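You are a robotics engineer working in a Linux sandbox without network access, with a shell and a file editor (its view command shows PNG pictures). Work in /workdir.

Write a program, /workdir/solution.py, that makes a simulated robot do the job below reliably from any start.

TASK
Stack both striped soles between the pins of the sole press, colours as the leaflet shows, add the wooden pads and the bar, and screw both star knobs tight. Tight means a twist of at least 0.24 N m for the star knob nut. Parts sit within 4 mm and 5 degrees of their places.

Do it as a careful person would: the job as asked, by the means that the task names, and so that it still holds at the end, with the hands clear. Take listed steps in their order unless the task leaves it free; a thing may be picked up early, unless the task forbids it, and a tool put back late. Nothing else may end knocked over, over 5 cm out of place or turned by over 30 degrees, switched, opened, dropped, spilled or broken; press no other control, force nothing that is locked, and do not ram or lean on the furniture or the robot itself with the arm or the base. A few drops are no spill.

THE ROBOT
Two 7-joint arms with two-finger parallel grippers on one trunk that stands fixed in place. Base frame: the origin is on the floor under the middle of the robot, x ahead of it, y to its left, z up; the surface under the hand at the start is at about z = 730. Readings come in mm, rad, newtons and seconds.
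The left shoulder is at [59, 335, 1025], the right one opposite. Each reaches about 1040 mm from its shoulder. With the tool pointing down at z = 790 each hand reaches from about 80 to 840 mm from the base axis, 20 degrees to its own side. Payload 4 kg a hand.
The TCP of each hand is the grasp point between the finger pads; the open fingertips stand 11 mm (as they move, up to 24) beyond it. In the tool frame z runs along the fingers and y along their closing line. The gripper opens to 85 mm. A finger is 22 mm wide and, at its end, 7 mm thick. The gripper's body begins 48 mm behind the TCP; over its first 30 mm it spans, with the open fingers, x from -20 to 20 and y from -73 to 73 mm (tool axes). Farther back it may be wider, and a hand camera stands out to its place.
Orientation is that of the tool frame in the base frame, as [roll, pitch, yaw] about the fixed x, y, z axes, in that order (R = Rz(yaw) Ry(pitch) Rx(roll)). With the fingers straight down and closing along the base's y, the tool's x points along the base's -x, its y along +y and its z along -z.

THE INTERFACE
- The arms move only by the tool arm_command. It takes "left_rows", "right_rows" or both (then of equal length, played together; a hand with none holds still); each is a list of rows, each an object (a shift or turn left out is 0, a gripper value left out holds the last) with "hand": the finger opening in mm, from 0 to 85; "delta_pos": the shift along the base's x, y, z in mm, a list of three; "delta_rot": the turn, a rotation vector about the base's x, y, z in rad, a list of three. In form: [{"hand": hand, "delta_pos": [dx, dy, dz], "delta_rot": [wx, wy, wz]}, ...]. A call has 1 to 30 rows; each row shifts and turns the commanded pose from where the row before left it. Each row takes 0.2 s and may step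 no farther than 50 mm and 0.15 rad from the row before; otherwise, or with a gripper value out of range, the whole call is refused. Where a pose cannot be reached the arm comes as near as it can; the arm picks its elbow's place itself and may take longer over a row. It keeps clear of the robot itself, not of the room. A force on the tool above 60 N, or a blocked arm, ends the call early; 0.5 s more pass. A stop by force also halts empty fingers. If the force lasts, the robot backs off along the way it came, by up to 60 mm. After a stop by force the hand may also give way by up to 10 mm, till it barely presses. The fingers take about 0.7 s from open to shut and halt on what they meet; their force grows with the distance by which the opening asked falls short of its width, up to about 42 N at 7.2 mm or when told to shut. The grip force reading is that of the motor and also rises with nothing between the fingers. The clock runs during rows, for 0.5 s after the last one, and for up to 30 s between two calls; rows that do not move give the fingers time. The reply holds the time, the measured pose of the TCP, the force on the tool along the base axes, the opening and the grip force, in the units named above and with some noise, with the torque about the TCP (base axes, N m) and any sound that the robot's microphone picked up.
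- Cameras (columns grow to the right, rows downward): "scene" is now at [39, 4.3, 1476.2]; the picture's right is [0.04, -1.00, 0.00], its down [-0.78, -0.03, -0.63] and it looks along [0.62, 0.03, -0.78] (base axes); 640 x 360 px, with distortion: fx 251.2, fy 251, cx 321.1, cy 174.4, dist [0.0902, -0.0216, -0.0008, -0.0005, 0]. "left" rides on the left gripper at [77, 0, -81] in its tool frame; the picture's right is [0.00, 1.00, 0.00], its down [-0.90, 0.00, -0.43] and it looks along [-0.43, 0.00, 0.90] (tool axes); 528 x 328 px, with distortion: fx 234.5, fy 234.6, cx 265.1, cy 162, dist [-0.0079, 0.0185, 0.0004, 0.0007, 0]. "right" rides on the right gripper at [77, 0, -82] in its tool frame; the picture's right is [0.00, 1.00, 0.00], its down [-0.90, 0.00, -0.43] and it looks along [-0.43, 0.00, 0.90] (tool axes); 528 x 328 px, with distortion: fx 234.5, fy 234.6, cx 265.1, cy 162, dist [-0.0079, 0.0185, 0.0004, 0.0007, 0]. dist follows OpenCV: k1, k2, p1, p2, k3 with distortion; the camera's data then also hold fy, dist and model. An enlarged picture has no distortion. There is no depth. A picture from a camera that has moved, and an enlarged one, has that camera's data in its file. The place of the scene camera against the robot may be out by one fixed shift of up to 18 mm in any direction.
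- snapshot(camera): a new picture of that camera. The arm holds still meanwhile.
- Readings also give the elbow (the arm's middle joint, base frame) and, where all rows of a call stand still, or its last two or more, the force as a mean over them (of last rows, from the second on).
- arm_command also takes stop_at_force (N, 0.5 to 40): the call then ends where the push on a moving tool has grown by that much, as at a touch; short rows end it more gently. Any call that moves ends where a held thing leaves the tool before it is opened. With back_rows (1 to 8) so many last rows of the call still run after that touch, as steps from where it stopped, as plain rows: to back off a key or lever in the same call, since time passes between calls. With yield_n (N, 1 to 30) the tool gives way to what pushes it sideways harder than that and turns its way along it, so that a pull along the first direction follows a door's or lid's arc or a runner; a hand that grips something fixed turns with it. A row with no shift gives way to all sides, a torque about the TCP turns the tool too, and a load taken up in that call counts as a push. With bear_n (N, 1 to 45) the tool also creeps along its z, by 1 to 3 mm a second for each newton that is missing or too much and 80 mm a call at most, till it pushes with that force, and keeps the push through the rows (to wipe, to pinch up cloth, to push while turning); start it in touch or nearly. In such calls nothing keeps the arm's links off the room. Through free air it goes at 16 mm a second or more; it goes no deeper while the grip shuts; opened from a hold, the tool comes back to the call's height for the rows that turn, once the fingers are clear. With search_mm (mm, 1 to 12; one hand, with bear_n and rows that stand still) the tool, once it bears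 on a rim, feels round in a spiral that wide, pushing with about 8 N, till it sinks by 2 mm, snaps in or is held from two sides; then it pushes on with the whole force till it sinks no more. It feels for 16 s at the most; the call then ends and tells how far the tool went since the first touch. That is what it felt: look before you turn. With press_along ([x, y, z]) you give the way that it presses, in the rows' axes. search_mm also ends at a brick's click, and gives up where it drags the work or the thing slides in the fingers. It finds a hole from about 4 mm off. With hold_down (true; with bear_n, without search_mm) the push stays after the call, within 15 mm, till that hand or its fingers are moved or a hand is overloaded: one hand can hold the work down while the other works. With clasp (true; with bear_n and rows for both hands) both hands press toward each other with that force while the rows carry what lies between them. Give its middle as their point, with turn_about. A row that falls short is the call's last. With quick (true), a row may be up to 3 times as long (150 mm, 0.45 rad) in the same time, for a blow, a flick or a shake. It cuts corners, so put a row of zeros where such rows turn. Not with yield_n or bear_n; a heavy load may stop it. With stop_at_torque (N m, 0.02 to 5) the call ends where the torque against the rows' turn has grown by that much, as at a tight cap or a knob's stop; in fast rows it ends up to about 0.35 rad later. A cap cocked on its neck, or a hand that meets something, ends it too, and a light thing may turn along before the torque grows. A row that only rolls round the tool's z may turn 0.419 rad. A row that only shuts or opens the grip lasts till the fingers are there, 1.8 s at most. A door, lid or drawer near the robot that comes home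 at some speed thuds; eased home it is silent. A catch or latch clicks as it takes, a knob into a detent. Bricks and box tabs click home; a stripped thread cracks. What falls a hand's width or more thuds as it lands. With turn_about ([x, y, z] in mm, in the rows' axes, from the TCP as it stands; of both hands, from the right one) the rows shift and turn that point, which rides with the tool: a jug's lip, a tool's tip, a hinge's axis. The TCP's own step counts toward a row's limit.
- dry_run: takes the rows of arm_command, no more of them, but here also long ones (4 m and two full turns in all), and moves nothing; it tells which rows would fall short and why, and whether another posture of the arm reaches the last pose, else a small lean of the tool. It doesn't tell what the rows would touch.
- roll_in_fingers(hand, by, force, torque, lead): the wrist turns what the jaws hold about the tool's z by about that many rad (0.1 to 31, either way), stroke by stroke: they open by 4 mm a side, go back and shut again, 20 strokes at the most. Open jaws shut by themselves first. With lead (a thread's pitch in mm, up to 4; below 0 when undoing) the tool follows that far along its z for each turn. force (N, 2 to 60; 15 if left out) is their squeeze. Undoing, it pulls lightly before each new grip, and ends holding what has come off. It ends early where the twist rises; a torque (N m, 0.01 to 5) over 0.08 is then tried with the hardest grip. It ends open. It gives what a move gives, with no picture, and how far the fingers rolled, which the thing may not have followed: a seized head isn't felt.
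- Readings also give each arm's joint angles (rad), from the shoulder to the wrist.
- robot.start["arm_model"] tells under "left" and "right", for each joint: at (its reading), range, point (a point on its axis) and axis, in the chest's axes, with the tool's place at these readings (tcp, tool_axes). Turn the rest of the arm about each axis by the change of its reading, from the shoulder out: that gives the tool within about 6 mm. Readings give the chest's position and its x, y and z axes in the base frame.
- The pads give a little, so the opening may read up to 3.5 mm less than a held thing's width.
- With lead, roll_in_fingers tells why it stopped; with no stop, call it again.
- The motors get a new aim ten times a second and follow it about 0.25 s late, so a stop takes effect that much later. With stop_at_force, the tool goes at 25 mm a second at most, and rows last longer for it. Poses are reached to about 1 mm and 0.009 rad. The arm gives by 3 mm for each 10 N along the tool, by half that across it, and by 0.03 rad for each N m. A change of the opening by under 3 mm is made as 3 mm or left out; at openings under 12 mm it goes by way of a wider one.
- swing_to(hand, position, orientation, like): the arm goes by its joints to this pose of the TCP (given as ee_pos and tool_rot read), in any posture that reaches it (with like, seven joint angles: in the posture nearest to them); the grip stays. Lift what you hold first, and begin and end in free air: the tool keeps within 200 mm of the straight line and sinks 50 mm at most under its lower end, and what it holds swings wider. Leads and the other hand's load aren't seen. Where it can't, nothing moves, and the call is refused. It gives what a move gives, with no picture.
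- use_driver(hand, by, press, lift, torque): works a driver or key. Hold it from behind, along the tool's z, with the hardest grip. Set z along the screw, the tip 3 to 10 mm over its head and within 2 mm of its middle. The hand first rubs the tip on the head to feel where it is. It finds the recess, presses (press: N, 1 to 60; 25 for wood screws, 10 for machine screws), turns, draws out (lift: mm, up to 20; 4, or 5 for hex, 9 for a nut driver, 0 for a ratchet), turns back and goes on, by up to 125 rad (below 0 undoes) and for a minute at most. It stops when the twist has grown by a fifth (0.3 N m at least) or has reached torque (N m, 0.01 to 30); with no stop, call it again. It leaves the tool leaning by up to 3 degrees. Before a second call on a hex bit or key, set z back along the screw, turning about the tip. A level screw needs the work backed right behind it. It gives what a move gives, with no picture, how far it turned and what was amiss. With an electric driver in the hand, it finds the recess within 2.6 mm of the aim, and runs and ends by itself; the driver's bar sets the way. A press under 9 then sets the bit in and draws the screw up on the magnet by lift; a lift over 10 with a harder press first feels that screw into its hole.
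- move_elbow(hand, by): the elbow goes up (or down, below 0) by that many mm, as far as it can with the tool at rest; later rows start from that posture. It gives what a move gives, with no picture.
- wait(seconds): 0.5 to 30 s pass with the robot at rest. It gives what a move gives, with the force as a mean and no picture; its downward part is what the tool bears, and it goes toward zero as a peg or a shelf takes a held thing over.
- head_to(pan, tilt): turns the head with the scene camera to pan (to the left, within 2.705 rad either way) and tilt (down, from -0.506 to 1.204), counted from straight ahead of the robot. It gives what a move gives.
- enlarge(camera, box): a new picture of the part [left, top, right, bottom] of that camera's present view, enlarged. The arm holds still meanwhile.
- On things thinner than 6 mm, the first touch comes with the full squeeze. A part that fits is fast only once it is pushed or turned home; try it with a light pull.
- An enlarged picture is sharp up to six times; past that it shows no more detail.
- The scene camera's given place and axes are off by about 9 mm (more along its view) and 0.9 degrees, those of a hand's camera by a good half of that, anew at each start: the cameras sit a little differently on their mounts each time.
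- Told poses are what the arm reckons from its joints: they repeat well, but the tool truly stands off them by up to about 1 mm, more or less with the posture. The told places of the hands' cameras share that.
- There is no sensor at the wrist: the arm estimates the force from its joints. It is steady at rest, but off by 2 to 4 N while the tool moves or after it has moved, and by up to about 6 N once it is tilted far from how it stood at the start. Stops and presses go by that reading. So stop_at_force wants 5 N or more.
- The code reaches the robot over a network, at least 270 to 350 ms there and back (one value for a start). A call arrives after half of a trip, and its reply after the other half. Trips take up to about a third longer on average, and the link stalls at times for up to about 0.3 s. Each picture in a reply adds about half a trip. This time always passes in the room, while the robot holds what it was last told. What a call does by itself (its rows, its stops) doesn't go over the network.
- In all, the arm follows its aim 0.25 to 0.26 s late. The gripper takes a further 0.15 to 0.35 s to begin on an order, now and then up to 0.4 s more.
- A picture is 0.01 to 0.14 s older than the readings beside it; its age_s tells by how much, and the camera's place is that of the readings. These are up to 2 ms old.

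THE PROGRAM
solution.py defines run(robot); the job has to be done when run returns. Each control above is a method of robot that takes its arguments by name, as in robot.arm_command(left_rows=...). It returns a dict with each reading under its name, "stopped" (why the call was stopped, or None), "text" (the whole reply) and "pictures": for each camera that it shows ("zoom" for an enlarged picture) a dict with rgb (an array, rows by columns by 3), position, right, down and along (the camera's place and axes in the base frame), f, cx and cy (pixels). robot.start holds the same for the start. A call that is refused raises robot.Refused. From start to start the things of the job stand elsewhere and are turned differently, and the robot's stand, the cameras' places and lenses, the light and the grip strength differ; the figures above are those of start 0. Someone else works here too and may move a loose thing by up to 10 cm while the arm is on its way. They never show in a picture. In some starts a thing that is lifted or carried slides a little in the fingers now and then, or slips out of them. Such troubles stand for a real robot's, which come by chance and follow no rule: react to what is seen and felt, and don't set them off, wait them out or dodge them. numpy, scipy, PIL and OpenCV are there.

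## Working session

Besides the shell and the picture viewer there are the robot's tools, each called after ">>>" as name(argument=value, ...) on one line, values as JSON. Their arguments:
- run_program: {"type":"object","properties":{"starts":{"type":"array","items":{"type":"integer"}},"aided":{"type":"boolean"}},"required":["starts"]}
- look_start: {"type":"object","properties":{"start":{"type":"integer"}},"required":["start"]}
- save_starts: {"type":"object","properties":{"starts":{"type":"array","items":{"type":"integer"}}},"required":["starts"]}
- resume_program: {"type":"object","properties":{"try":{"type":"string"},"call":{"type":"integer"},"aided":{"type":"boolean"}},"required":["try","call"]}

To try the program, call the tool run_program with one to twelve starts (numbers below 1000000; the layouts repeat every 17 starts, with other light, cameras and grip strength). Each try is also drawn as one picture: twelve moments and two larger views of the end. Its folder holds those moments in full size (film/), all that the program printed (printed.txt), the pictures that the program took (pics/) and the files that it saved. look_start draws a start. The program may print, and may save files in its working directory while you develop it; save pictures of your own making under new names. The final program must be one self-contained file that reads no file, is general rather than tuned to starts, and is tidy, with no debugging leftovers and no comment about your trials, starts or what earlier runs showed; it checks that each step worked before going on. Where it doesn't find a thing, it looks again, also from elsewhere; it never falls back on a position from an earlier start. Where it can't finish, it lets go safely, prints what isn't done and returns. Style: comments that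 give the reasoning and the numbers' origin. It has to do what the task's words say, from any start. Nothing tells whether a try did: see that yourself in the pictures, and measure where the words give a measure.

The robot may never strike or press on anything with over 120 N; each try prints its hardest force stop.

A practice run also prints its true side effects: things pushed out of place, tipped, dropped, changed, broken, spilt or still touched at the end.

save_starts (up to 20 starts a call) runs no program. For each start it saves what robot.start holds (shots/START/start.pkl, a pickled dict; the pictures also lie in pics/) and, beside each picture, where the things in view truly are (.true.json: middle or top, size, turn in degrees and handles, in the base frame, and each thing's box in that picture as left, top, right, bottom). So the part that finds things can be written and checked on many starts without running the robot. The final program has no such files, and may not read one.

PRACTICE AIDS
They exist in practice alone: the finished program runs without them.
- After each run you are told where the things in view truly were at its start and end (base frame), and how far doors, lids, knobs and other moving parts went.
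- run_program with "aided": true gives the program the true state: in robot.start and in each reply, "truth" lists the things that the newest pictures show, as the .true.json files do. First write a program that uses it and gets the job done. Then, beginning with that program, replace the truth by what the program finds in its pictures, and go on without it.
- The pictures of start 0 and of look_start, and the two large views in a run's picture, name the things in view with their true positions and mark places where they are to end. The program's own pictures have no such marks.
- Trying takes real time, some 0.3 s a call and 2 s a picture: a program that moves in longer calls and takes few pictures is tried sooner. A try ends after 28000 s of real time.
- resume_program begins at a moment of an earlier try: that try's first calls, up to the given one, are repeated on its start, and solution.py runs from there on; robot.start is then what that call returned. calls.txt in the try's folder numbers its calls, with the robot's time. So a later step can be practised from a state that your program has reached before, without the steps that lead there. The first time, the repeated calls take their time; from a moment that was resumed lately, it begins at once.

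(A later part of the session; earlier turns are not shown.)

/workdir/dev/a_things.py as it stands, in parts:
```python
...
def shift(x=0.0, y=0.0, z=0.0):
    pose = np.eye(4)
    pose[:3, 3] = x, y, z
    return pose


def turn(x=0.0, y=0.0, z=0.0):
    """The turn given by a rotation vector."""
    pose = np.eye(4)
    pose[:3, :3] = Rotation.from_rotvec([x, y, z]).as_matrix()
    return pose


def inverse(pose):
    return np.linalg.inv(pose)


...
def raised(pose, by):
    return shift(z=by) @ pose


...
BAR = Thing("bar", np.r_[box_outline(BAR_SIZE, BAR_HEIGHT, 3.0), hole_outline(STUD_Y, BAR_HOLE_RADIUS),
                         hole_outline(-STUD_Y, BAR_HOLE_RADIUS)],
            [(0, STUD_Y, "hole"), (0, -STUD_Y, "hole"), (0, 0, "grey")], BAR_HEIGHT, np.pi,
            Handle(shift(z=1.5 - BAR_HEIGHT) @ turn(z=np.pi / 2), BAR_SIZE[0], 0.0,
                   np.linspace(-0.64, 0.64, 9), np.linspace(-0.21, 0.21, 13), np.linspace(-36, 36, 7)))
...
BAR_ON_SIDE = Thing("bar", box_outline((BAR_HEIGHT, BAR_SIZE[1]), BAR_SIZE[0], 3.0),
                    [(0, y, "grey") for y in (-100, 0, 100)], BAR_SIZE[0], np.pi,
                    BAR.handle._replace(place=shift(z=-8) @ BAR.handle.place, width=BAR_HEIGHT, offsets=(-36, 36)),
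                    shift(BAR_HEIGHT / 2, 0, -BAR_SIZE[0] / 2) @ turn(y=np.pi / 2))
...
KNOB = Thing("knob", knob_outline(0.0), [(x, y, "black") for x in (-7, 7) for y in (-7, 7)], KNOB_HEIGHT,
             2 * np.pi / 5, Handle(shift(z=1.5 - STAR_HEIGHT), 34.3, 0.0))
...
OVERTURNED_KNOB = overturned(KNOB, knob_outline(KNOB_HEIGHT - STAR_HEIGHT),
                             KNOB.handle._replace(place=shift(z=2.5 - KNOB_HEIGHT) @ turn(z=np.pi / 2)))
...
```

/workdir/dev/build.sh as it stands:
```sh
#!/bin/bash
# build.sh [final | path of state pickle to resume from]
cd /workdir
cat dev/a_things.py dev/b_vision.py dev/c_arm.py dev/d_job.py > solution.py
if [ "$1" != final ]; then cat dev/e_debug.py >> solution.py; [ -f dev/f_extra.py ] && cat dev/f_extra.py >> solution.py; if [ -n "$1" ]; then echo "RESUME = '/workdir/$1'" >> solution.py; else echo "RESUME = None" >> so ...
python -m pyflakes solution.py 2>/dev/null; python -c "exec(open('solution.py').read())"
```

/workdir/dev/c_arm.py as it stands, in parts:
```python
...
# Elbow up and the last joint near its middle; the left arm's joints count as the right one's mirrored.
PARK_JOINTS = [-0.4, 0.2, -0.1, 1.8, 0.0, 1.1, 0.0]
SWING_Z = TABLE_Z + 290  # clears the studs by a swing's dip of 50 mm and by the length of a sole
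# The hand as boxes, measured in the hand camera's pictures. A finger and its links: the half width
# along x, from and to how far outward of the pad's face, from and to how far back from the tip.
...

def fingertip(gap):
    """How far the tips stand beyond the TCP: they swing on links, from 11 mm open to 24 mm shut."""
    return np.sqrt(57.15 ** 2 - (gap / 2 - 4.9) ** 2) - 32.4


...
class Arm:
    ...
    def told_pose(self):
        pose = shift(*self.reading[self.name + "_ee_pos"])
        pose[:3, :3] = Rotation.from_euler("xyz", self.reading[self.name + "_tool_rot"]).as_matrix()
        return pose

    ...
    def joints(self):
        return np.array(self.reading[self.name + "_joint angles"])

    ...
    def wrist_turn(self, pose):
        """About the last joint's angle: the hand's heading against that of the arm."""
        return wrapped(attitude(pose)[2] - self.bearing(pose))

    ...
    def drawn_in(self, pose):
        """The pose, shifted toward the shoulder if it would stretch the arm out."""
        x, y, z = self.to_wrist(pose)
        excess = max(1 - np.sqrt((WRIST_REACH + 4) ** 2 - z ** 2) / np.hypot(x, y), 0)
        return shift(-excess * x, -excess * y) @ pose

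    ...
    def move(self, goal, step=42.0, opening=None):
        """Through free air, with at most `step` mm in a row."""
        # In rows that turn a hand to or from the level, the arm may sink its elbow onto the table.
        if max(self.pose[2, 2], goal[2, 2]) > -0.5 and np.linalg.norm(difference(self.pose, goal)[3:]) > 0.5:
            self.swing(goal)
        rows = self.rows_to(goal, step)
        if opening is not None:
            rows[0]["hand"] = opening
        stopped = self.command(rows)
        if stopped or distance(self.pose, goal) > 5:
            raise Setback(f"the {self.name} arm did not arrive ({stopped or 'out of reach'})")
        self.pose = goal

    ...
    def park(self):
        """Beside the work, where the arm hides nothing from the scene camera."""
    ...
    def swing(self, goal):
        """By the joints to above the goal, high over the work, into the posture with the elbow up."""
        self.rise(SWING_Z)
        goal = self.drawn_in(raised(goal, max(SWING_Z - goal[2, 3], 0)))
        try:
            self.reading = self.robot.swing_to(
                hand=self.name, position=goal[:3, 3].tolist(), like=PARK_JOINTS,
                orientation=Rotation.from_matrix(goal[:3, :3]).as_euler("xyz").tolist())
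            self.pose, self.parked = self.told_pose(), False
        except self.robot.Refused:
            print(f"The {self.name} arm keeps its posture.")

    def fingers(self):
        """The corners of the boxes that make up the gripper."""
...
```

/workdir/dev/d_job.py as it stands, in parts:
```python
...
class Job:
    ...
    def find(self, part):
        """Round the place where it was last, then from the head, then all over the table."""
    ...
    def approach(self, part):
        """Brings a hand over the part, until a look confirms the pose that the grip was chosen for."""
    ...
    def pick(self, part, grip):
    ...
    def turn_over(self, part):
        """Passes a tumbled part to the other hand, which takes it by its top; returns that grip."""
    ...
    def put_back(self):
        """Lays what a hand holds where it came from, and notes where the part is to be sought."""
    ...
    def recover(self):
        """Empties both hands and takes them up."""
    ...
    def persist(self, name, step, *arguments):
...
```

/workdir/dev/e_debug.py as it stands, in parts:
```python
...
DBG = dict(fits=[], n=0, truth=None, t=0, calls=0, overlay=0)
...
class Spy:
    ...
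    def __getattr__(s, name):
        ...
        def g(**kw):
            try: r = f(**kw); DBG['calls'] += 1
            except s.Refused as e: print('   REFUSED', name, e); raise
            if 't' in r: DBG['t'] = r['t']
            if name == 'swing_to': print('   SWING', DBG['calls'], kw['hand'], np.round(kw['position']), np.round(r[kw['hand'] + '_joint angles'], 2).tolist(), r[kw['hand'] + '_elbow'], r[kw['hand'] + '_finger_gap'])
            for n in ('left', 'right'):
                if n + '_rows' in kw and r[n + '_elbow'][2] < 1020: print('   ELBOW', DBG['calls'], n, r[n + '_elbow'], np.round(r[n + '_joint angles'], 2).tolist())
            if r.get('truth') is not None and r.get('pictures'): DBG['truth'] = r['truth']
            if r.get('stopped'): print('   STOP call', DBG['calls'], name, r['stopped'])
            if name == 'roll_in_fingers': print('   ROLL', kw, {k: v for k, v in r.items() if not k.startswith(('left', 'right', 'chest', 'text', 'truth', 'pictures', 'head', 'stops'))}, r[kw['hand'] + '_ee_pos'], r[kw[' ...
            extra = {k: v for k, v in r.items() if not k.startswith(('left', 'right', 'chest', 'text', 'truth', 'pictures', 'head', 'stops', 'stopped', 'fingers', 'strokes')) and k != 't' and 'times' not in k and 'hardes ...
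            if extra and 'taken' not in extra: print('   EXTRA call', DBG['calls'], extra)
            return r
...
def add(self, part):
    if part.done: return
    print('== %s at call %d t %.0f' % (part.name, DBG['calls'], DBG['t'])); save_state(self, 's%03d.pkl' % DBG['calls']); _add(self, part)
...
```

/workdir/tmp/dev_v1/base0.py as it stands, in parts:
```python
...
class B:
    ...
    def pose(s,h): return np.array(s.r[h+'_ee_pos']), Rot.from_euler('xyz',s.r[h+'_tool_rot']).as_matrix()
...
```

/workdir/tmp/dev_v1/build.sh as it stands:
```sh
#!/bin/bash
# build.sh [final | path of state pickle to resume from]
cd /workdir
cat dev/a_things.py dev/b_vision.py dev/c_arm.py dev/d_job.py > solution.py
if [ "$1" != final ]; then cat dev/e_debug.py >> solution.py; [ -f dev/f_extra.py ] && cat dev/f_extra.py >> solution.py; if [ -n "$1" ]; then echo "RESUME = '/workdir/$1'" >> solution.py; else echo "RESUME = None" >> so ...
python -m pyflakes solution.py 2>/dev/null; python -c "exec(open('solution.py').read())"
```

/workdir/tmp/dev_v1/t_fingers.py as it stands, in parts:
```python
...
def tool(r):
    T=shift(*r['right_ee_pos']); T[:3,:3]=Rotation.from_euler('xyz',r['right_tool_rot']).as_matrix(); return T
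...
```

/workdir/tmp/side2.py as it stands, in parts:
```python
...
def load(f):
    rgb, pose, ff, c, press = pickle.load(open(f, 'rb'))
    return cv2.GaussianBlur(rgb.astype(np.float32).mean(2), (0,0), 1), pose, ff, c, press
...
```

```bash
cd /workdir; for s in 2 9; do echo "#### $s"; grep -v "free \|reach \[" runs/037_start$s/printed.txt | tail -32 | grep -v "^\. " | cut -c1-240; done
```

```text
#### 2
  [170 t423] hand right pad sup 0.97 n2 [598.9 -69.2 804. ] [-0.1, -0.38, -0.65] err [-1.  -1.2  0. ] true yaw -90.0 tilt 0 | hold [-24.8  -3.4   9.7] [0.18, -0.42, -3.78] gap 39.8 f 40.2 | seat [ 0.3 -0.7 41.1]
  [172 t425] hand right pad sup 0.97 n2 [598.9 -69.2 803.9] [-0.09, 0.16, -0.13] err [-1.1 -1.2  0.9] true yaw -90.0 tilt 0 | hold [-24.8  -3.4   9.7] [0.18, -0.44, -3.81] gap 39.8 f 39.3 | seat [ 0.2 -0.7 41. ]
  [174 t429] hand right pad sup 1.00 n2 [599.  -68.5 763. ] [-0.1, 0.12, -0.03] err [-1.  -1.5  0. ] true yaw -90.0 tilt 0 | hold [-24.8  -3.3   9.7] [0.17, -0.42, -3.9] gap 39.8 f 40.1 | seat [0.3 0.1 0.1]
  [178 t435] look right pad sup 0.99 n3 [598.9 -68.7 762.9] [-0.0, -0.01, -0.05] err [-1.1 -0.7  0.9] true yaw -90.0 tilt 0  | seat [ 0.2 -0.1 -0. ]
GRIP bar right hold [-0.   4.4 13.9] [14.39, -14.39, 89.16] roll [-0. -0.  0.] cpu 0.5 [0.407, 0.826, -0.108, 1.307, 0.094, 1.007, -0.599]
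  [180 t440] look bar sup 0.98 n3 [738.8  -7.2 744.9] [-0.0, 0.0, -8.71] err [-1.2 -1.2  0.9] true yaw -99.0 tilt 0  | seat [140.   14.2 -31.9]
  [182 t443] look bar sup 1.00 n3 [739.3  -6.6 744.9] [-0.0, 0.0, -8.59] err [-0.7 -0.6  0.9] true yaw -99.0 tilt 0  | seat [140.5  14.8 -31.9]
  [188 t452] hand bar^ sup 0.90 n2 [741.3  -7.4 849.7] [-0.03, -0.43, -8.68] err [-0.6 -1.4  0.7] true yaw -99.0 tilt 0 | hold [ 0.1  4.6 14.3] [14.68, -13.98, 89.25] gap 26.1 f 40.0 | seat [202.4  13.9  46.9]
GRIP bar left hold [ -0.  -47.4   6.5] [21.56, -21.56, 88.11] roll [-0. -0.  0.] cpu 0.4 [-0.527, 0.195, -0.047, 1.833, 0.016, 1.114, 0.079]
   SWING 191 left [ 444.  118. 1020.] [-0.46, 0.79, -0.27, 2.5, -1.81, 1.42, 1.76] [325.1, 467.1, 1322.0] 85.0
Traceback (most recent call last):
  File "solution.py", line 1546, in run
    _run(spy)
    ~~~~^^^^^
  File "solution.py", line 1403, in run
    job.do()
    ~~~~~~^^
  File "solution.py", line 1589, in do
    lay(self, bar, BAR._replace(righting=inverse(BAR_ON_SIDE.righting)), BAR_ON_SIDE._replace(righting=None), 12)
    ~~~^^^^^^^^^^^^^^^^^^^^^^^^^^^^^^^^^^^^^^^^^^^^^^^^^^^^^^^^^^^^^^^^^^^^^^^^^^^^^^^^^^^^^^^^^^^^^^^^^^^^^^^^^^
  File "solution.py", line 1572, in lay
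    home = min(opts, key=lambda o: abs(arm.wrist_turn(o @ self.load.hold)) + 3 * (giving.name == 'knob') * abs((o @ self.load.hold)[0, 1]))
ValueError: min() iterable argument is empty

FINAL [('black', [671.0, 278.0, 745.0], 89.0, 180), ('orange', [493.0, 370.0, 745.0], 89.0, 180), ('white', [600.0, -68.0, 745.0], -89.0, 0), ('blue', [489.0, 194.0, 745.0], 89.0, 180), ('yellow', [673.0, 366.0, 745.0], 89.0, 180), ('pressu
END calls 199 t 482.9 cpu 29.442038574
#### 9
  [167 t422] hand right pad sup 1.00 n2 [ 601.2 -168.6  850.3] [-0.04, 0.4, -0.03] err [ 1.1 -0.7  1.3] true yaw -90.0 tilt 0 | hold [-25.7  -3.   11. ] [-0.28, -0.96, -3.96] gap 39.5 f 33.3 | seat [ 0.4 -1.  87. ]
  [169 t426] hand right pad sup 0.99 n2 [ 600.3 -167.1  804.4] [-0.38, 0.06, -0.02] err [ 1.3 -0.1  1.4] true yaw -90.0 tilt 0 | hold [-25.8  -3.   11. ] [-0.28, -0.97, -3.95] gap 39.5 f 33.5 | seat [-0.5  0.6 41.1]
  [171 t430] hand right pad sup 1.00 n2 [ 600.1 -167.9  763.8] [0.1, 0.03, 0.02] err [1.1 0.1 0.8] true yaw -90.0 tilt 0 | hold [-25.6  -3.   11.1] [-0.29, -0.91, -3.99] gap 39.5 f 33.2 | seat [-0.6 -0.2  0.5]
  [175 t436] look right pad sup 0.99 n3 [ 600.3 -167.9  763.3] [-0.0, -0.0, 0.06] err [1.3 0.1 1.3] true yaw -90.0 tilt 0  | seat [-0.4 -0.2 -0. ]
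GRIP bar right hold [ -0.  -15.9  13.1] [7.2, -7.2, 89.79] roll [-0. -0.  0.] cpu 4.6 [0.229, 0.745, -0.122, 1.475, 0.115, 0.913, -0.457]
  [177 t445] look bar sup 1.00 n3 [719.2 -98.  745.3] [-0.0, -0.0, -4.59] err [1.2 0.  1.3] true yaw -94.0 tilt 0  | seat [118.4  22.1 -32. ]
  [179 t448] look bar sup 1.00 n3 [719.1 -97.9 745.3] [-0.0, 0.0, -4.49] err [1.1 0.1 1.3] true yaw -94.0 tilt 0  | seat [118.4  22.1 -32. ]
  [185 t458] hand bar^ sup 0.92 n2 [724.5 -99.  847.5] [-0.09, -0.7, -4.42] err [ 1.6 -0.1  1.5] true yaw -94.0 tilt 0 | hold [  0.1 -14.7  15.4] [7.91, -6.4, 89.68] gap 26.0 f 33.9 | seat [183.8  21.   44.2]
GRIP bar left hold [ -0.  -47.4   6.5] [21.56, -21.56, 88.11] roll [-0. -0.  0.] cpu 0.3 [-0.504, 0.195, -0.014, 1.831, 0.002, 1.117, 0.093]
   SWING 188 left [ 446.   18. 1020.] [-0.16, 0.93, -0.41, 2.49, -2.16, 1.52, 2.13] [390.1, 390.2, 1279.0] 85.3
Traceback (most recent call last):
  File "solution.py", line 1546, in run
    _run(spy)
    ~~~~^^^^^
  File "solution.py", line 1403, in run
    job.do()
    ~~~~~~^^
  File "solution.py", line 1589, in do
    lay(self, bar, BAR._replace(righting=inverse(BAR_ON_SIDE.righting)), BAR_ON_SIDE._replace(righting=None), 12)
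    ~~~^^^^^^^^^^^^^^^^^^^^^^^^^^^^^^^^^^^^^^^^^^^^^^^^^^^^^^^^^^^^^^^^^^^^^^^^^^^^^^^^^^^^^^^^^^^^^^^^^^^^^^^^^^
  File "solution.py", line 1572, in lay
    home = min(opts, key=lambda o: abs(arm.wrist_turn(o @ self.load.hold)) + 3 * (giving.name == 'knob') * abs((o @ self.load.hold)[0, 1]))
ValueError: min() iterable argument is empty

FINAL [('black', [696.0, 195.0, 745.0], 85.0, 180), ('orange', [525.0, 299.0, 745.0], 85.0, 180), ('white', [600.0, -168.0, 745.0], -90.0, 0), ('blue', [509.0, 124.0, 745.0], 85.0, 180), ('yellow', [704.0, 282.0, 745.0], 85.0, 180), ('press
END calls 196 t 488.6 cpu 33.29714676
```

```bash
cd /workdir && for s in 7 13; do echo "#### $s"; grep -E "^The |^test|^LAID|^SET|OVERLOOK|SWING|ELBOW|REFUSED|EXTRA|FAILED|^==|Stopped" runs/037_start$s/printed.txt | cut -c1-200; done
```

```text
#### 7
   SWING 2 right [ 380. -500. 1020.] [-0.56, 0.17, -0.08, 1.76, 0.01, 1.21, 0.08] [115.9, -371.0, 1439.9] 85.2
== left white layer at call 37 t 87
   SWING 48 right [ 519. -142. 1052.] [-0.94, 1.56, -1.6, 1.74, 0.02, 0.77, 1.5] [299.0, -676.1, 1038.0] 47.2
   SWING 51 left [ 506.   45. 1020.] [-0.74, 1.39, -1.31, 1.84, -0.58, 0.59, 1.76] [356.0, 618.1, 1105.9] 85.2
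   SWING 58 right [ 380. -500. 1020.] [-0.54, 0.16, -0.06, 1.77, 0.01, 1.21, 0.09] [114.9, -370.0, 1439.9] 85.2
   SWING 61 left [ 526.  -68. 1020.] [0.65, 0.79, -0.17, 0.76, 0.13, 1.6, -0.83] [302.0, 153.8, 1320.1] 32.0
== right white layer at call 71 t 186
   REFUSED swing_to it found no way there; nothing moved
The left arm keeps its posture.
   SWING 84 right [ 506. -285. 1020.] [-1.15, 1.45, -1.35, 1.57, -0.22, 1.18, 1.48] [221.2, -714.8, 1082.1] 85.2
   SWING 91 left [ 380.  500. 1020.] [-0.5, 0.16, -0.01, 1.77, 0.0, 1.21, 0.09] [117.0, 368.1, 1440.2] 85.2
   SWING 94 right [ 527. -170. 1020.] [0.11, 0.49, -0.35, 1.33, 0.16, 1.35, -0.53] [256.1, -314.0, 1396.9] 31.5
== left pad at call 105 t 269
   SWING 116 right [ 519. -143. 1052.] [-0.94, 1.55, -1.59, 1.73, -0.01, 0.78, 1.52] [298.1, -676.9, 1042.1] 56.5
   SWING 119 left [ 505.   41. 1020.] [-0.74, 1.4, -1.32, 1.84, -0.56, 0.57, 1.76] [358.9, 617.1, 1100.1] 85.2
   SWING 126 right [ 380. -500. 1020.] [-0.56, 0.16, -0.08, 1.77, 0.01, 1.21, 0.08] [115.0, -371.1, 1440.1] 85.2
   SWING 129 left [ 524.  -69. 1020.] [0.64, 0.79, -0.19, 0.76, 0.14, 1.59, -0.85] [303.0, 155.9, 1321.1] 39.5
== right pad at call 139 t 358
   REFUSED swing_to it found no way there; nothing moved
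The left arm keeps its posture.
   SWING 154 right [ 506. -280. 1020.] [-1.14, 1.45, -1.35, 1.58, -0.21, 1.17, 1.47] [223.0, -714.1, 1080.8] 85.2
   SWING 161 left [ 380.  500. 1020.] [-0.54, 0.16, -0.05, 1.76, 0.0, 1.21, 0.08] [115.9, 370.0, 1440.1] 85.2
   SWING 164 right [ 524. -171. 1020.] [0.11, 0.48, -0.37, 1.34, 0.18, 1.35, -0.55] [252.9, -315.0, 1398.0] 39.5
   REFUSED swing_to it found no way there; nothing moved
The left arm keeps its posture.
test bar the left arm did not arrive (out of reach)
   SWING 197 left [ 380.  500. 1020.] [-0.55, 0.16, -0.06, 1.77, 0.01, 1.21, 0.08] [116.0, 370.1, 1439.9] 25.5
OVERLOOK [200] bar [1.0, 0.9] [ 682.3 -111.4  746.1] sup 1.00 n8 [ 681.7 -110.3  744.8] [-0.25, -2.27, -1.24] err [-0.   1.7  0.8] true yaw -91.0 tilt 0 cpu 1.4
SET {'name': 'press bar', 'centre': [550.0, -119.0, 769.0], 'size': [262.0, 26.0, 14.0], 'yaw': -90.0, 'tilt': 0, 'foot_top_z': [762.0, 776.0]}
   REFUSED swing_to it found no way there; nothing moved
The left arm keeps its posture.
   ELBOW 235 left [432.2, 525.0, 1000.0] [-0.46, 1.64, -1.62, 1.78, 0.41, 0.26, 1.2]
   SWING 237 right [ 509. -273. 1020.] [-0.88, 1.04, -0.64, 1.59, -0.84, 1.49, 0.78] [286.0, -613.1, 1239.0] 37.5
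   ELBOW 242 left [432.2, 525.2, 1001.2] [-0.45, 1.64, -1.62, 1.78, 0.41, 0.26, 1.2]
   ELBOW 243 left [346.9, 635.0, 978.1] [-0.78, 1.7, -1.69, 1.82, 0.37, 0.58, 1.24]
   SWING 244 left [ 380.  500. 1020.] [-0.54, 0.16, -0.05, 1.76, 0.0, 1.21, 0.09] [116.1, 369.9, 1439.9] 85.2
   SWING 247 right [ 414. -150. 1020.] [0.12, 0.28, -0.46, 1.66, 0.13, 1.24, -0.52] [172.0, -323.0, 1430.0] 35.2
LAID {'name': 'star knob nut', 'centre': [411.0, -152.0, 750.0], 'size': [35.0, 35.0, 21.0], 'yaw': 134.0, 'tilt': 130, 'foot_top_z': [726.0, 773.0]}
OVERLOOK [258] left knob [0.67, 0.67] [ 414.2 -150.2  770.5] sup 0.67 n120 [ 425.3 -142.8  787.4] [18.53, -3.56, -16.64] err [15.4 12.4 27.4] true yaw 134.0 tilt 130 cpu 2.0
OVERLOOK [264] left knob^ [0.63, 0.64] [ 439.3 -120.   742.4] sup 0.64 n120 [ 395.7 -162.1  742.1] [15.6, -47.94, 32.27] err [ -8.7  -5.5 -14.7] true yaw 134.0 tilt 130 cpu 2.1
OVERLOOK [266] left knob^ [0.56, 0.7] [ 639.3 -119.5  742.5] sup 0.70 n120 [ 602.5 -115.   802.3] [6.13, 42.54, -38.62] err [159.3  21.3  54.5] true yaw 39.0 tilt 0 cpu 2.0
The left knob: it lies out of reach.
OVERLOOK [268] left knob^ [0.54, 0.6] [ 602.5 -115.   802.3] sup 0.60 n120 [ 612.  -117.4  755.6] [6.0, 25.84, -36.33] err [171.   18.    6.1] true yaw 39.0 tilt 0 cpu 2.1
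OVERLOOK [274] left knob^ [0.62, 0.65] [ 439.3 -120.   742.4] sup 0.65 n120 [ 417.7 -142.6  764.4] [-26.89, -16.29, -42.43] err [7.6 4.1 5.4] true yaw 134.0 tilt 130 cpu 2.1
OVERLOOK [276] left knob^ [0.61, 0.63] [ 639.3 -119.5  742.5] sup 0.63 n120 [ 613.6 -106.1  759.7] [-42.29, 35.0, 8.91] err [171.7  19.9  13.6] true yaw 39.0 tilt 0 cpu 2.1
OVERLOOK [279] left knob^ [0.5, 0.53] [438.7  80.  742.4] sup 0.53 n120 [470.5  -1.7 749. ] [44.71, 5.94, -14.68] err [ 33.5 138.8   1.6] true yaw 39.0 tilt 0 cpu 2.0
OVERLOOK [281] left knob^ [0.58, 0.67] [638.7  80.5 742.4] sup 0.67 n120 [609.8   3.8 801.7] [-10.26, 8.08, 7.56] err [171.4 134.8  51.5] true yaw 39.0 tilt 0 cpu 1.8
OVERLOOK [284] left knob [0.6, 0.59] [ 439.8 -320.   742.5] sup 0.60 n120 [ 437.7 -184.8  795.8] [33.15, 39.92, 10.86] err [ 19.8 -28.2  39.3] true yaw 134.0 tilt 130 cpu 2.0
OVERLOOK [286] left knob^ [0.57, 0.64] [ 639.8 -319.5  742.6] sup 0.64 n120 [ 630.7 -240.2  749. ] [17.6, 0.66, 18.8] err [ 193.  -104.1   -1. ] true yaw 39.0 tilt 0 cpu 2.0
OVERLOOK [289] left knob^ [0.6, 0.62] [438.2 280.  742.3] sup 0.62 n114 [302.8 337.6 786. ] [-0.95, 33.29, 2.64] err [-139.9  470.3   37.3] true yaw 39.0 tilt 0 cpu 2.0
OVERLOOK [291] left knob^ [0.5, 0.6] [638.2 280.5 742.3] sup 0.60 n120 [691.4 199.8 765.8] [20.73, -53.19, 31.64] err [261.3 338.2  20. ] true yaw 39.0 tilt 0 cpu 2.0
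OVERLOOK [294] left knob [0.62, 0.57] [ 440.4 -520.   742.6] sup 0.62 n120 [ 463.3 -440.9  700.1] [-67.81, -4.16, 1.61] err [  53.  -298.6  -53.8] true yaw 134.0 tilt 130 cpu 2.1
OVERLOOK [296] left knob^ [0.51, 0.67] [ 640.4 -519.5  742.7] sup 0.67 n118 [ 613.2 -484.8  762.1] [0.88, 7.81, -0.52] err [ 200.7 -332.6    1.7] true yaw 134.0 tilt 130 cpu 2.1
test knob the left knob is nowhere to be seen
   REFUSED swing_to it found no way there; nothing moved
The right arm keeps its posture.
   SWING 309 left [ 509.   34. 1020.] [-0.63, 1.17, -1.01, 1.83, -1.03, 0.82, 0.93] [367.1, 563.0, 1193.9] 85.2
   SWING 317 right [ 380. -500. 1020.] [-0.51, 0.16, -0.03, 1.77, 0.01, 1.21, 0.09] [117.0, -368.0, 1440.0] 85.2
   SWING 320 left [ 414. -131. 1020.] [0.7, 0.74, -0.52, 0.93, 0.35, 1.54, -1.08] [280.0, 152.0, 1336.0] 35.2
LAID {'name': 'star knob nut', 'centre': [412.0, -147.0, 740.0], 'size': [35.0, 35.0, 21.0], 'yaw': 146.0, 'tilt': 180, 'foot_top_z': [730.0, 751.0]}
OVERLOOK [331] right knob^ [0.71, 0.89] [ 414.2 -132.   769.5] sup 0.89 n8 [ 411.  -146.1  751.1] [0.37, 0.57, 1.27] err [-1.1  1.   0.6] true yaw 146.0 tilt 180 cpu 0.2
The right knob: the fingers met something.
The right knob: the fingers met something.
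   SWING 363 left [ 509.  -94. 1020.] [-0.44, 1.62, -1.59, 1.78, 0.22, 0.24, 1.35] [435.0, 520.9, 1009.1] 35.2
   ELBOW 364 left [436.1, 520.0, 1008.0] [-0.44, 1.63, -1.59, 1.78, 0.22, 0.24, 1.36]
   REFUSED swing_to it found no way there; nothing moved
The right arm keeps its posture.
   ELBOW 370 left [435.0, 520.0, 1009.0] [-0.44, 1.62, -1.59, 1.78, 0.22, 0.24, 1.35]
   ELBOW 371 left [349.1, 635.0, 997.0] [-0.78, 1.65, -1.62, 1.82, 0.21, 0.54, 1.36]
   SWING 372 left [ 380.  500. 1020.] [-0.52, 0.16, -0.03, 1.77, 0.01, 1.21, 0.09] [117.0, 367.9, 1440.1] 85.2
   REFUSED swing_to it found no way there; nothing moved
The right arm keeps its posture.
   EXTRA call 380 {'the right tool went since the first touch': [1.3, 0.1, -11.3]}
SET {'name': 'star knob nut', 'centre': [550.0, -236.0, 817.0], 'size': [35.0, 35.0, 21.0], 'yaw': -145.0, 'tilt': 0, 'foot_top_z': [807.0, 828.0]}
#### 13
   SWING 2 right [ 380. -500. 1020.] [-0.49, 0.16, 0.0, 1.77, -0.0, 1.21, 0.09] [118.0, -367.2, 1440.0] 85.2
== left white layer at call 37 t 84
   SWING 48 right [ 521. -141. 1051.] [-0.94, 1.55, -1.6, 1.73, 0.01, 0.77, 1.49] [300.0, -675.9, 1040.1] 46.8
   SWING 51 left [ 507.   45. 1020.] [-0.74, 1.4, -1.32, 1.84, -0.57, 0.59, 1.76] [356.9, 617.8, 1103.1] 85.2
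   SWING 58 right [ 380. -500. 1020.] [-0.53, 0.16, -0.04, 1.77, 0.01, 1.2, 0.08] [114.0, -368.1, 1439.9] 85.2
   SWING 61 left [ 527.  -70. 1020.] [0.64, 0.8, -0.18, 0.74, 0.13, 1.61, -0.83] [304.9, 153.0, 1318.0] 31.2
== right white layer at call 73 t 181
   SWING 84 left [ 520.  -99. 1052.] [-0.3, 1.09, -0.97, 1.74, 1.79, -0.74, -0.56] [410.9, 448.0, 1226.1] 46.8
   SWING 87 right [ 508. -285. 1020.] [-1.15, 1.46, -1.36, 1.57, -0.21, 1.18, 1.46] [221.9, -715.1, 1079.0] 85.2
   SWING 94 left [ 380.  500. 1020.] [-0.52, 0.16, -0.03, 1.77, 0.0, 1.21, 0.09] [114.9, 368.0, 1439.9] 84.9
   SWING 97 right [ 526. -171. 1020.] [0.11, 0.48, -0.34, 1.34, 0.15, 1.34, -0.52] [253.0, -314.0, 1398.0] 31.2
== left pad at call 108 t 269
   SWING 119 right [ 520. -144. 1051.] [-0.94, 1.52, -1.57, 1.73, -0.03, 0.78, 1.51] [297.1, -677.0, 1050.0] 56.4
   SWING 122 left [ 506.   41. 1020.] [-0.74, 1.4, -1.32, 1.83, -0.56, 0.58, 1.75] [359.9, 615.1, 1101.1] 84.9
   SWING 129 right [ 380. -500. 1020.] [-0.53, 0.16, -0.04, 1.76, 0.0, 1.22, 0.08] [115.9, -369.1, 1439.9] 85.2
   SWING 132 left [ 526.  -69. 1020.] [0.65, 0.8, -0.18, 0.74, 0.14, 1.6, -0.83] [303.9, 152.1, 1318.2] 39.9
== right pad at call 144 t 355
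   SWING 155 left [ 520.  -96. 1051.] [-0.43, 1.53, -1.58, 1.74, 0.0, 0.26, 1.52] [436.0, 517.1, 1048.1] 56.4
   SWING 158 right [ 507. -281. 1020.] [-1.14, 1.46, -1.36, 1.58, -0.2, 1.17, 1.46] [224.0, -713.9, 1078.1] 85.2
   SWING 165 left [ 380.  500. 1020.] [-0.56, 0.16, -0.08, 1.77, 0.01, 1.21, 0.07] [113.8, 370.2, 1440.0] 85.2
   SWING 168 right [ 524. -172. 1020.] [0.12, 0.48, -0.34, 1.34, 0.16, 1.34, -0.52] [250.9, -313.1, 1399.0] 39.9
  [185 t445] look bar FAILED sup 0.42 n1 [ 717.3 -101.9  744. ] [-0.09, 0.09, -5.01] err [-21.7  62.1  -0. ] true yaw -95.0 tilt 0  | seat [167.9  19.8 -31.8]
test bar it is not where it was
OVERLOOK [188] bar [1.0, 0.66] [ 721.1 -102.3  744. ] sup 1.00 n8 [ 739.  -165.8  743.2] [-0.29, -1.17, -5.45] err [ 0.1 -1.9 -0.8] true yaw -95.0 tilt 0 cpu 1.4
SET {'name': 'press bar', 'centre': [551.0, -120.0, 769.0], 'size': [262.0, 26.0, 14.0], 'yaw': -90.0, 'tilt': 0, 'foot_top_z': [762.0, 776.0]}
   SWING 229 left [ 511.  -89. 1020.] [-0.32, 1.13, -0.94, 1.78, 1.77, -0.74, -0.48] [416.8, 454.9, 1210.1] 35.1
   SWING 232 right [ 510. -274. 1020.] [-0.87, 1.03, -0.61, 1.59, -0.86, 1.5, 0.79] [289.2, -608.0, 1243.0] 38.4
   SWING 239 left [ 380.  500. 1020.] [-0.54, 0.16, -0.06, 1.77, 0.01, 1.21, 0.08] [115.0, 369.9, 1439.9] 84.9
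   SWING 242 right [ 415. -147. 1020.] [0.15, 0.28, -0.43, 1.65, 0.12, 1.24, -0.52] [172.8, -319.2, 1430.1] 35.1
LAID {'name': 'star knob nut', 'centre': [415.0, -146.0, 740.0], 'size': [35.0, 35.0, 21.0], 'yaw': 133.0, 'tilt': 180, 'foot_top_z': [730.0, 751.0]}
OVERLOOK [253] left knob^ [0.82, 0.99] [ 415.4 -146.   752.2] sup 0.99 n8 [ 414.8 -145.8  753. ] [-0.04, -0.11, -11.87] err [-0.2  0.2  2.5] true yaw 133.0 tilt 180 cpu 0.2
   SWING 264 right [ 511. -144. 1020.] [-0.96, 1.59, -1.52, 1.76, -0.04, 0.77, 1.6] [293.1, -680.0, 1024.9] 35.1
   SWING 267 left [ 510.   40. 1020.] [-0.6, 1.11, -0.92, 1.83, -1.1, 0.9, 0.9] [365.0, 546.9, 1217.0] 84.9
   SWING 275 right [ 380. -500. 1020.] [-0.52, 0.16, -0.03, 1.77, 0.0, 1.21, 0.1] [116.0, -368.9, 1439.8] 84.9
   SWING 278 left [ 551.   -4. 1020.] [0.51, 0.74, -0.22, 0.86, 0.15, 1.55, -0.04] [310.1, 198.0, 1336.0] 35.1
SET {'name': 'star knob nut', 'centre': [550.0, -4.0, 818.0], 'size': [35.0, 35.0, 21.0], 'yaw': 144.0, 'tilt': 0, 'foot_top_z': [808.0, 829.0]}
   SWING 302 right [ 511. -151. 1020.] [-0.89, 1.24, -1.09, 1.75, -0.67, 0.96, 2.19] [302.2, -643.0, 1167.9] 34.5
   SWING 305 left [ 510.   33. 1020.] [-0.62, 1.16, -1.0, 1.83, -1.04, 0.83, 0.91] [366.8, 558.9, 1198.9] 46.8
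   SWING 313 right [ 380. -500. 1020.] [-0.56, 0.17, -0.07, 1.76, 0.01, 1.21, 0.08] [116.0, -370.9, 1440.1] 85.2
   SWING 316 left [ 416. -149. 1020.] [0.74, 0.79, -0.52, 0.84, 0.36, 1.59, -1.11] [284.2, 135.1, 1323.0] 34.5
LAID {'name': 'star knob nut', 'centre': [418.0, -151.0, 740.0], 'size': [35.0, 35.0, 21.0], 'yaw': -169.0, 'tilt': 180, 'foot_top_z': [730.0, 751.0]}
OVERLOOK [327] right knob^ [0.81, 1.0] [ 415.4 -150.2  752. ] sup 1.00 n8 [ 416.9 -151.2  751. ] [-0.47, -0.35, -25.49] err [-1.  -0.3  0.5] true yaw -169.0 tilt 180 cpu 0.2
   REFUSED swing_to it found no way there; nothing moved
The left arm keeps its posture.
   ELBOW 339 left [433.0, 514.1, 962.1] [-0.43, 1.74, -1.68, 1.77, 0.58, 0.27, 1.06]
   SWING 341 right [ 510. -280. 1020.] [-0.87, 1.03, -0.59, 1.58, -0.86, 1.52, 0.75] [288.0, -607.8, 1244.1] 85.2
   ELBOW 346 left [434.0, 514.1, 964.0] [-0.43, 1.73, -1.68, 1.77, 0.57, 0.27, 1.05]
   ELBOW 347 left [349.0, 621.9, 930.9] [-0.76, 1.81, -1.75, 1.82, 0.52, 0.58, 1.12]
   ELBOW 348 left [348.9, 622.1, 933.0] [-0.76, 1.8, -1.76, 1.82, 0.51, 0.59, 1.11]
   SWING 349 left [ 380.  500. 1020.] [-0.51, 0.16, -0.02, 1.77, 0.0, 1.21, 0.09] [117.0, 367.9, 1440.0] 85.2
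   SWING 352 right [ 549. -237. 1020.] [0.09, 0.48, -0.15, 1.32, 0.07, 1.35, -0.25] [252.8, -317.9, 1398.0] 35.1
SET {'name': 'star knob nut', 'centre': [550.0, -236.0, 817.0], 'size': [35.0, 35.0, 21.0], 'yaw': -142.0, 'tilt': 0, 'foot_top_z': [807.0, 828.0]}
```

```bash
cd /workdir && python - <<'E'
def edit(p,*pairs):
    s=open(p).read()
    for a,b in pairs:
        assert s.count(a)==1,(a,s.count(a)); s=s.replace(a,b)
    open(p,'w').write(s)
edit('dev/c_arm.py',
("PARK_JOINTS = [-0.4, 0.2, -0.1, 1.8, 0.0, 1.1, 0.0]\n","PARK_JOINTS = [-0.4, 0.2, -0.1, 1.8, 0.0, 1.1, 0.0]\nLEVEL_JOINTS = [-0.3, 0.9, -0.5, 1.8, -1.4, 1.2, 2.3]  # elbow up, the hand level and pointing inward\n"),
('''        try:
            self.reading = self.robot.swing_to(
                hand=self.name, position=goal[:3, 3].tolist(), like=PARK_JOINTS,
                orientation=Rotation.from_matrix(goal[:3, :3]).as_euler("xyz").tolist())
            self.pose, self.parked = self.told_pose(), False
        except self.robot.Refused:
            print(f"The {self.name} arm keeps its posture.")
''','''        for like in (LEVEL_JOINTS if is_level(goal) else PARK_JOINTS, self.joints.tolist()):
            with suppress(self.robot.Refused):
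                self.reading = self.robot.swing_to(
                    hand=self.name, position=goal[:3, 3].tolist(), like=like,
                    orientation=Rotation.from_matrix(goal[:3, :3]).as_euler("xyz").tolist())
                self.pose, self.parked = self.told_pose(), False
                return
'''),
("        if max(self.pose[2, 2], goal[2, 2]) > -0.5 and np","        if (is_level(self.pose) or is_level(goal)) and np"),
("def fingertip(gap):",'''def is_level(tool):
    return tool[2, 2] > -0.5


def fingertip(gap):'''))
edit('dev/e_debug.py',("print('   REFUSED', name, e)","print('   REFUSED', DBG['calls'], name, e, kw)"))
E
cat > dev/f_extra.py <<'E'

def truth_of(job, part):
    job.robot.snapshot(camera='scene')
    ts = [t for t in DBG['truth'] if part.thing.name in t['name']]
    others = [p.pose for p in job.parts if p.thing.name == part.thing.name and p is not part]
    ts = [t for t in ts if all(np.linalg.norm(np.array(t['centre'][:2]) - o[:2, 3]) > 6 for o in others)]
    return ts[0] if ts else None
def lay(self, part, giving, taking, drop):
    """hack: hand the part over so that it is laid down tumbled"""
    keep = part.postures, part.seat, part.side
    if giving.name == 'bar':
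        part.postures = (BAR._replace(handle=BAR.handle._replace(offsets=(-36, 36))),); part.thing = part.postures[0]
    try:
        for k in range(3):
            try:
                if part.lost: self.find(part)
                grip = self.approach(part); home = part.pose; self.pick(part, grip); break
            except Setback as e: print('test pick', e); self.recover()
        part.thing = giving; part.postures = (taking,); part.seat = shift(-60, 0, 60); part.side = 0
        self.turn_over(part)
    except Setback: self.recover(); part.thing = keep[0][0]; part.lost = True; raise
    finally: part.postures, part.seat, part.side = keep
    arm = self.load.arm
    home = shift(self.press[0, 3] - 135, np.clip(home[1, 3], self.press[1, 3] - 30, self.press[1, 3] + 30), home[2, 3]) if giving.name == 'knob' else self.press @ shift(128, 0, 14)
    opts = [home @ turn(z=a) for a in (np.arange(0, 6.28, 0.2) if giving.name == 'knob' else (0, np.pi))]
    home = min(opts, key=lambda o: abs(arm.wrist_turn(o @ self.load.hold)) + 3 * (giving.name == 'knob') * abs((o @ self.load.hold)[0, 1]))
    self.load = self.load._replace(home=home)
    arm.move(arm.drawn_in(raised(self.load.home, 130) @ self.load.hold))
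    self.put_back(); self.recover(); self.park(); part.thing = part.postures[0]; part.lost = True
    print('LAID', truth_of(self, part))
def swap(left, right):
    left.pose, right.pose = right.pose, left.pose
    left.thing, right.thing = left.postures[1], right.postures[1]
def do(self):
    self.persist("press", self.find_press)
    self.persist("survey", self.survey, self.parts)
    bar, left, right = self.parts[-3:]
    swap(*self.parts[10:12])
    for part in self.parts[10:13]:
        part.seat = raised(part.seat, -30); part.drop += 30
        if part is not bar: self.add(part)
    try: lay(self, bar, BAR._replace(righting=inverse(BAR_ON_SIDE.righting)), BAR_ON_SIDE._replace(righting=None, handle=BAR_ON_SIDE.handle._replace(leans=(0.,), rolls=(0.,))), 12)
    except Setback as e: print('test bar', e); self.recover()
    try: self.persist(bar.name, self.put_in, bar); self.recover(); self.park(); print('SET', truth_of(self, bar))
    except Failure as e: print('test bar', e); self.recover()
    for part in (left, right):
        try: lay(self, part, KNOB._replace(righting=shift(z=-21) @ turn(x=np.pi) @ turn(z=np.pi / 2)), OVERTURNED_KNOB._replace(righting=None, handle=KNOB.handle._replace(place=shift(z=-18.5))), 0)
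        except Setback as e: print('test knob', e); self.recover()
        t = truth_of(self, part)
        if t and 20 < t['tilt'] < 160: continue
        try: self.persist(part.name, self.put_in, part); self.recover(); self.park(); print('SET', truth_of(self, part))
        except Failure as e: print('test knob', e); self.recover()
Job.do = do
E
dev/build.sh
```

```text
(no output)
```

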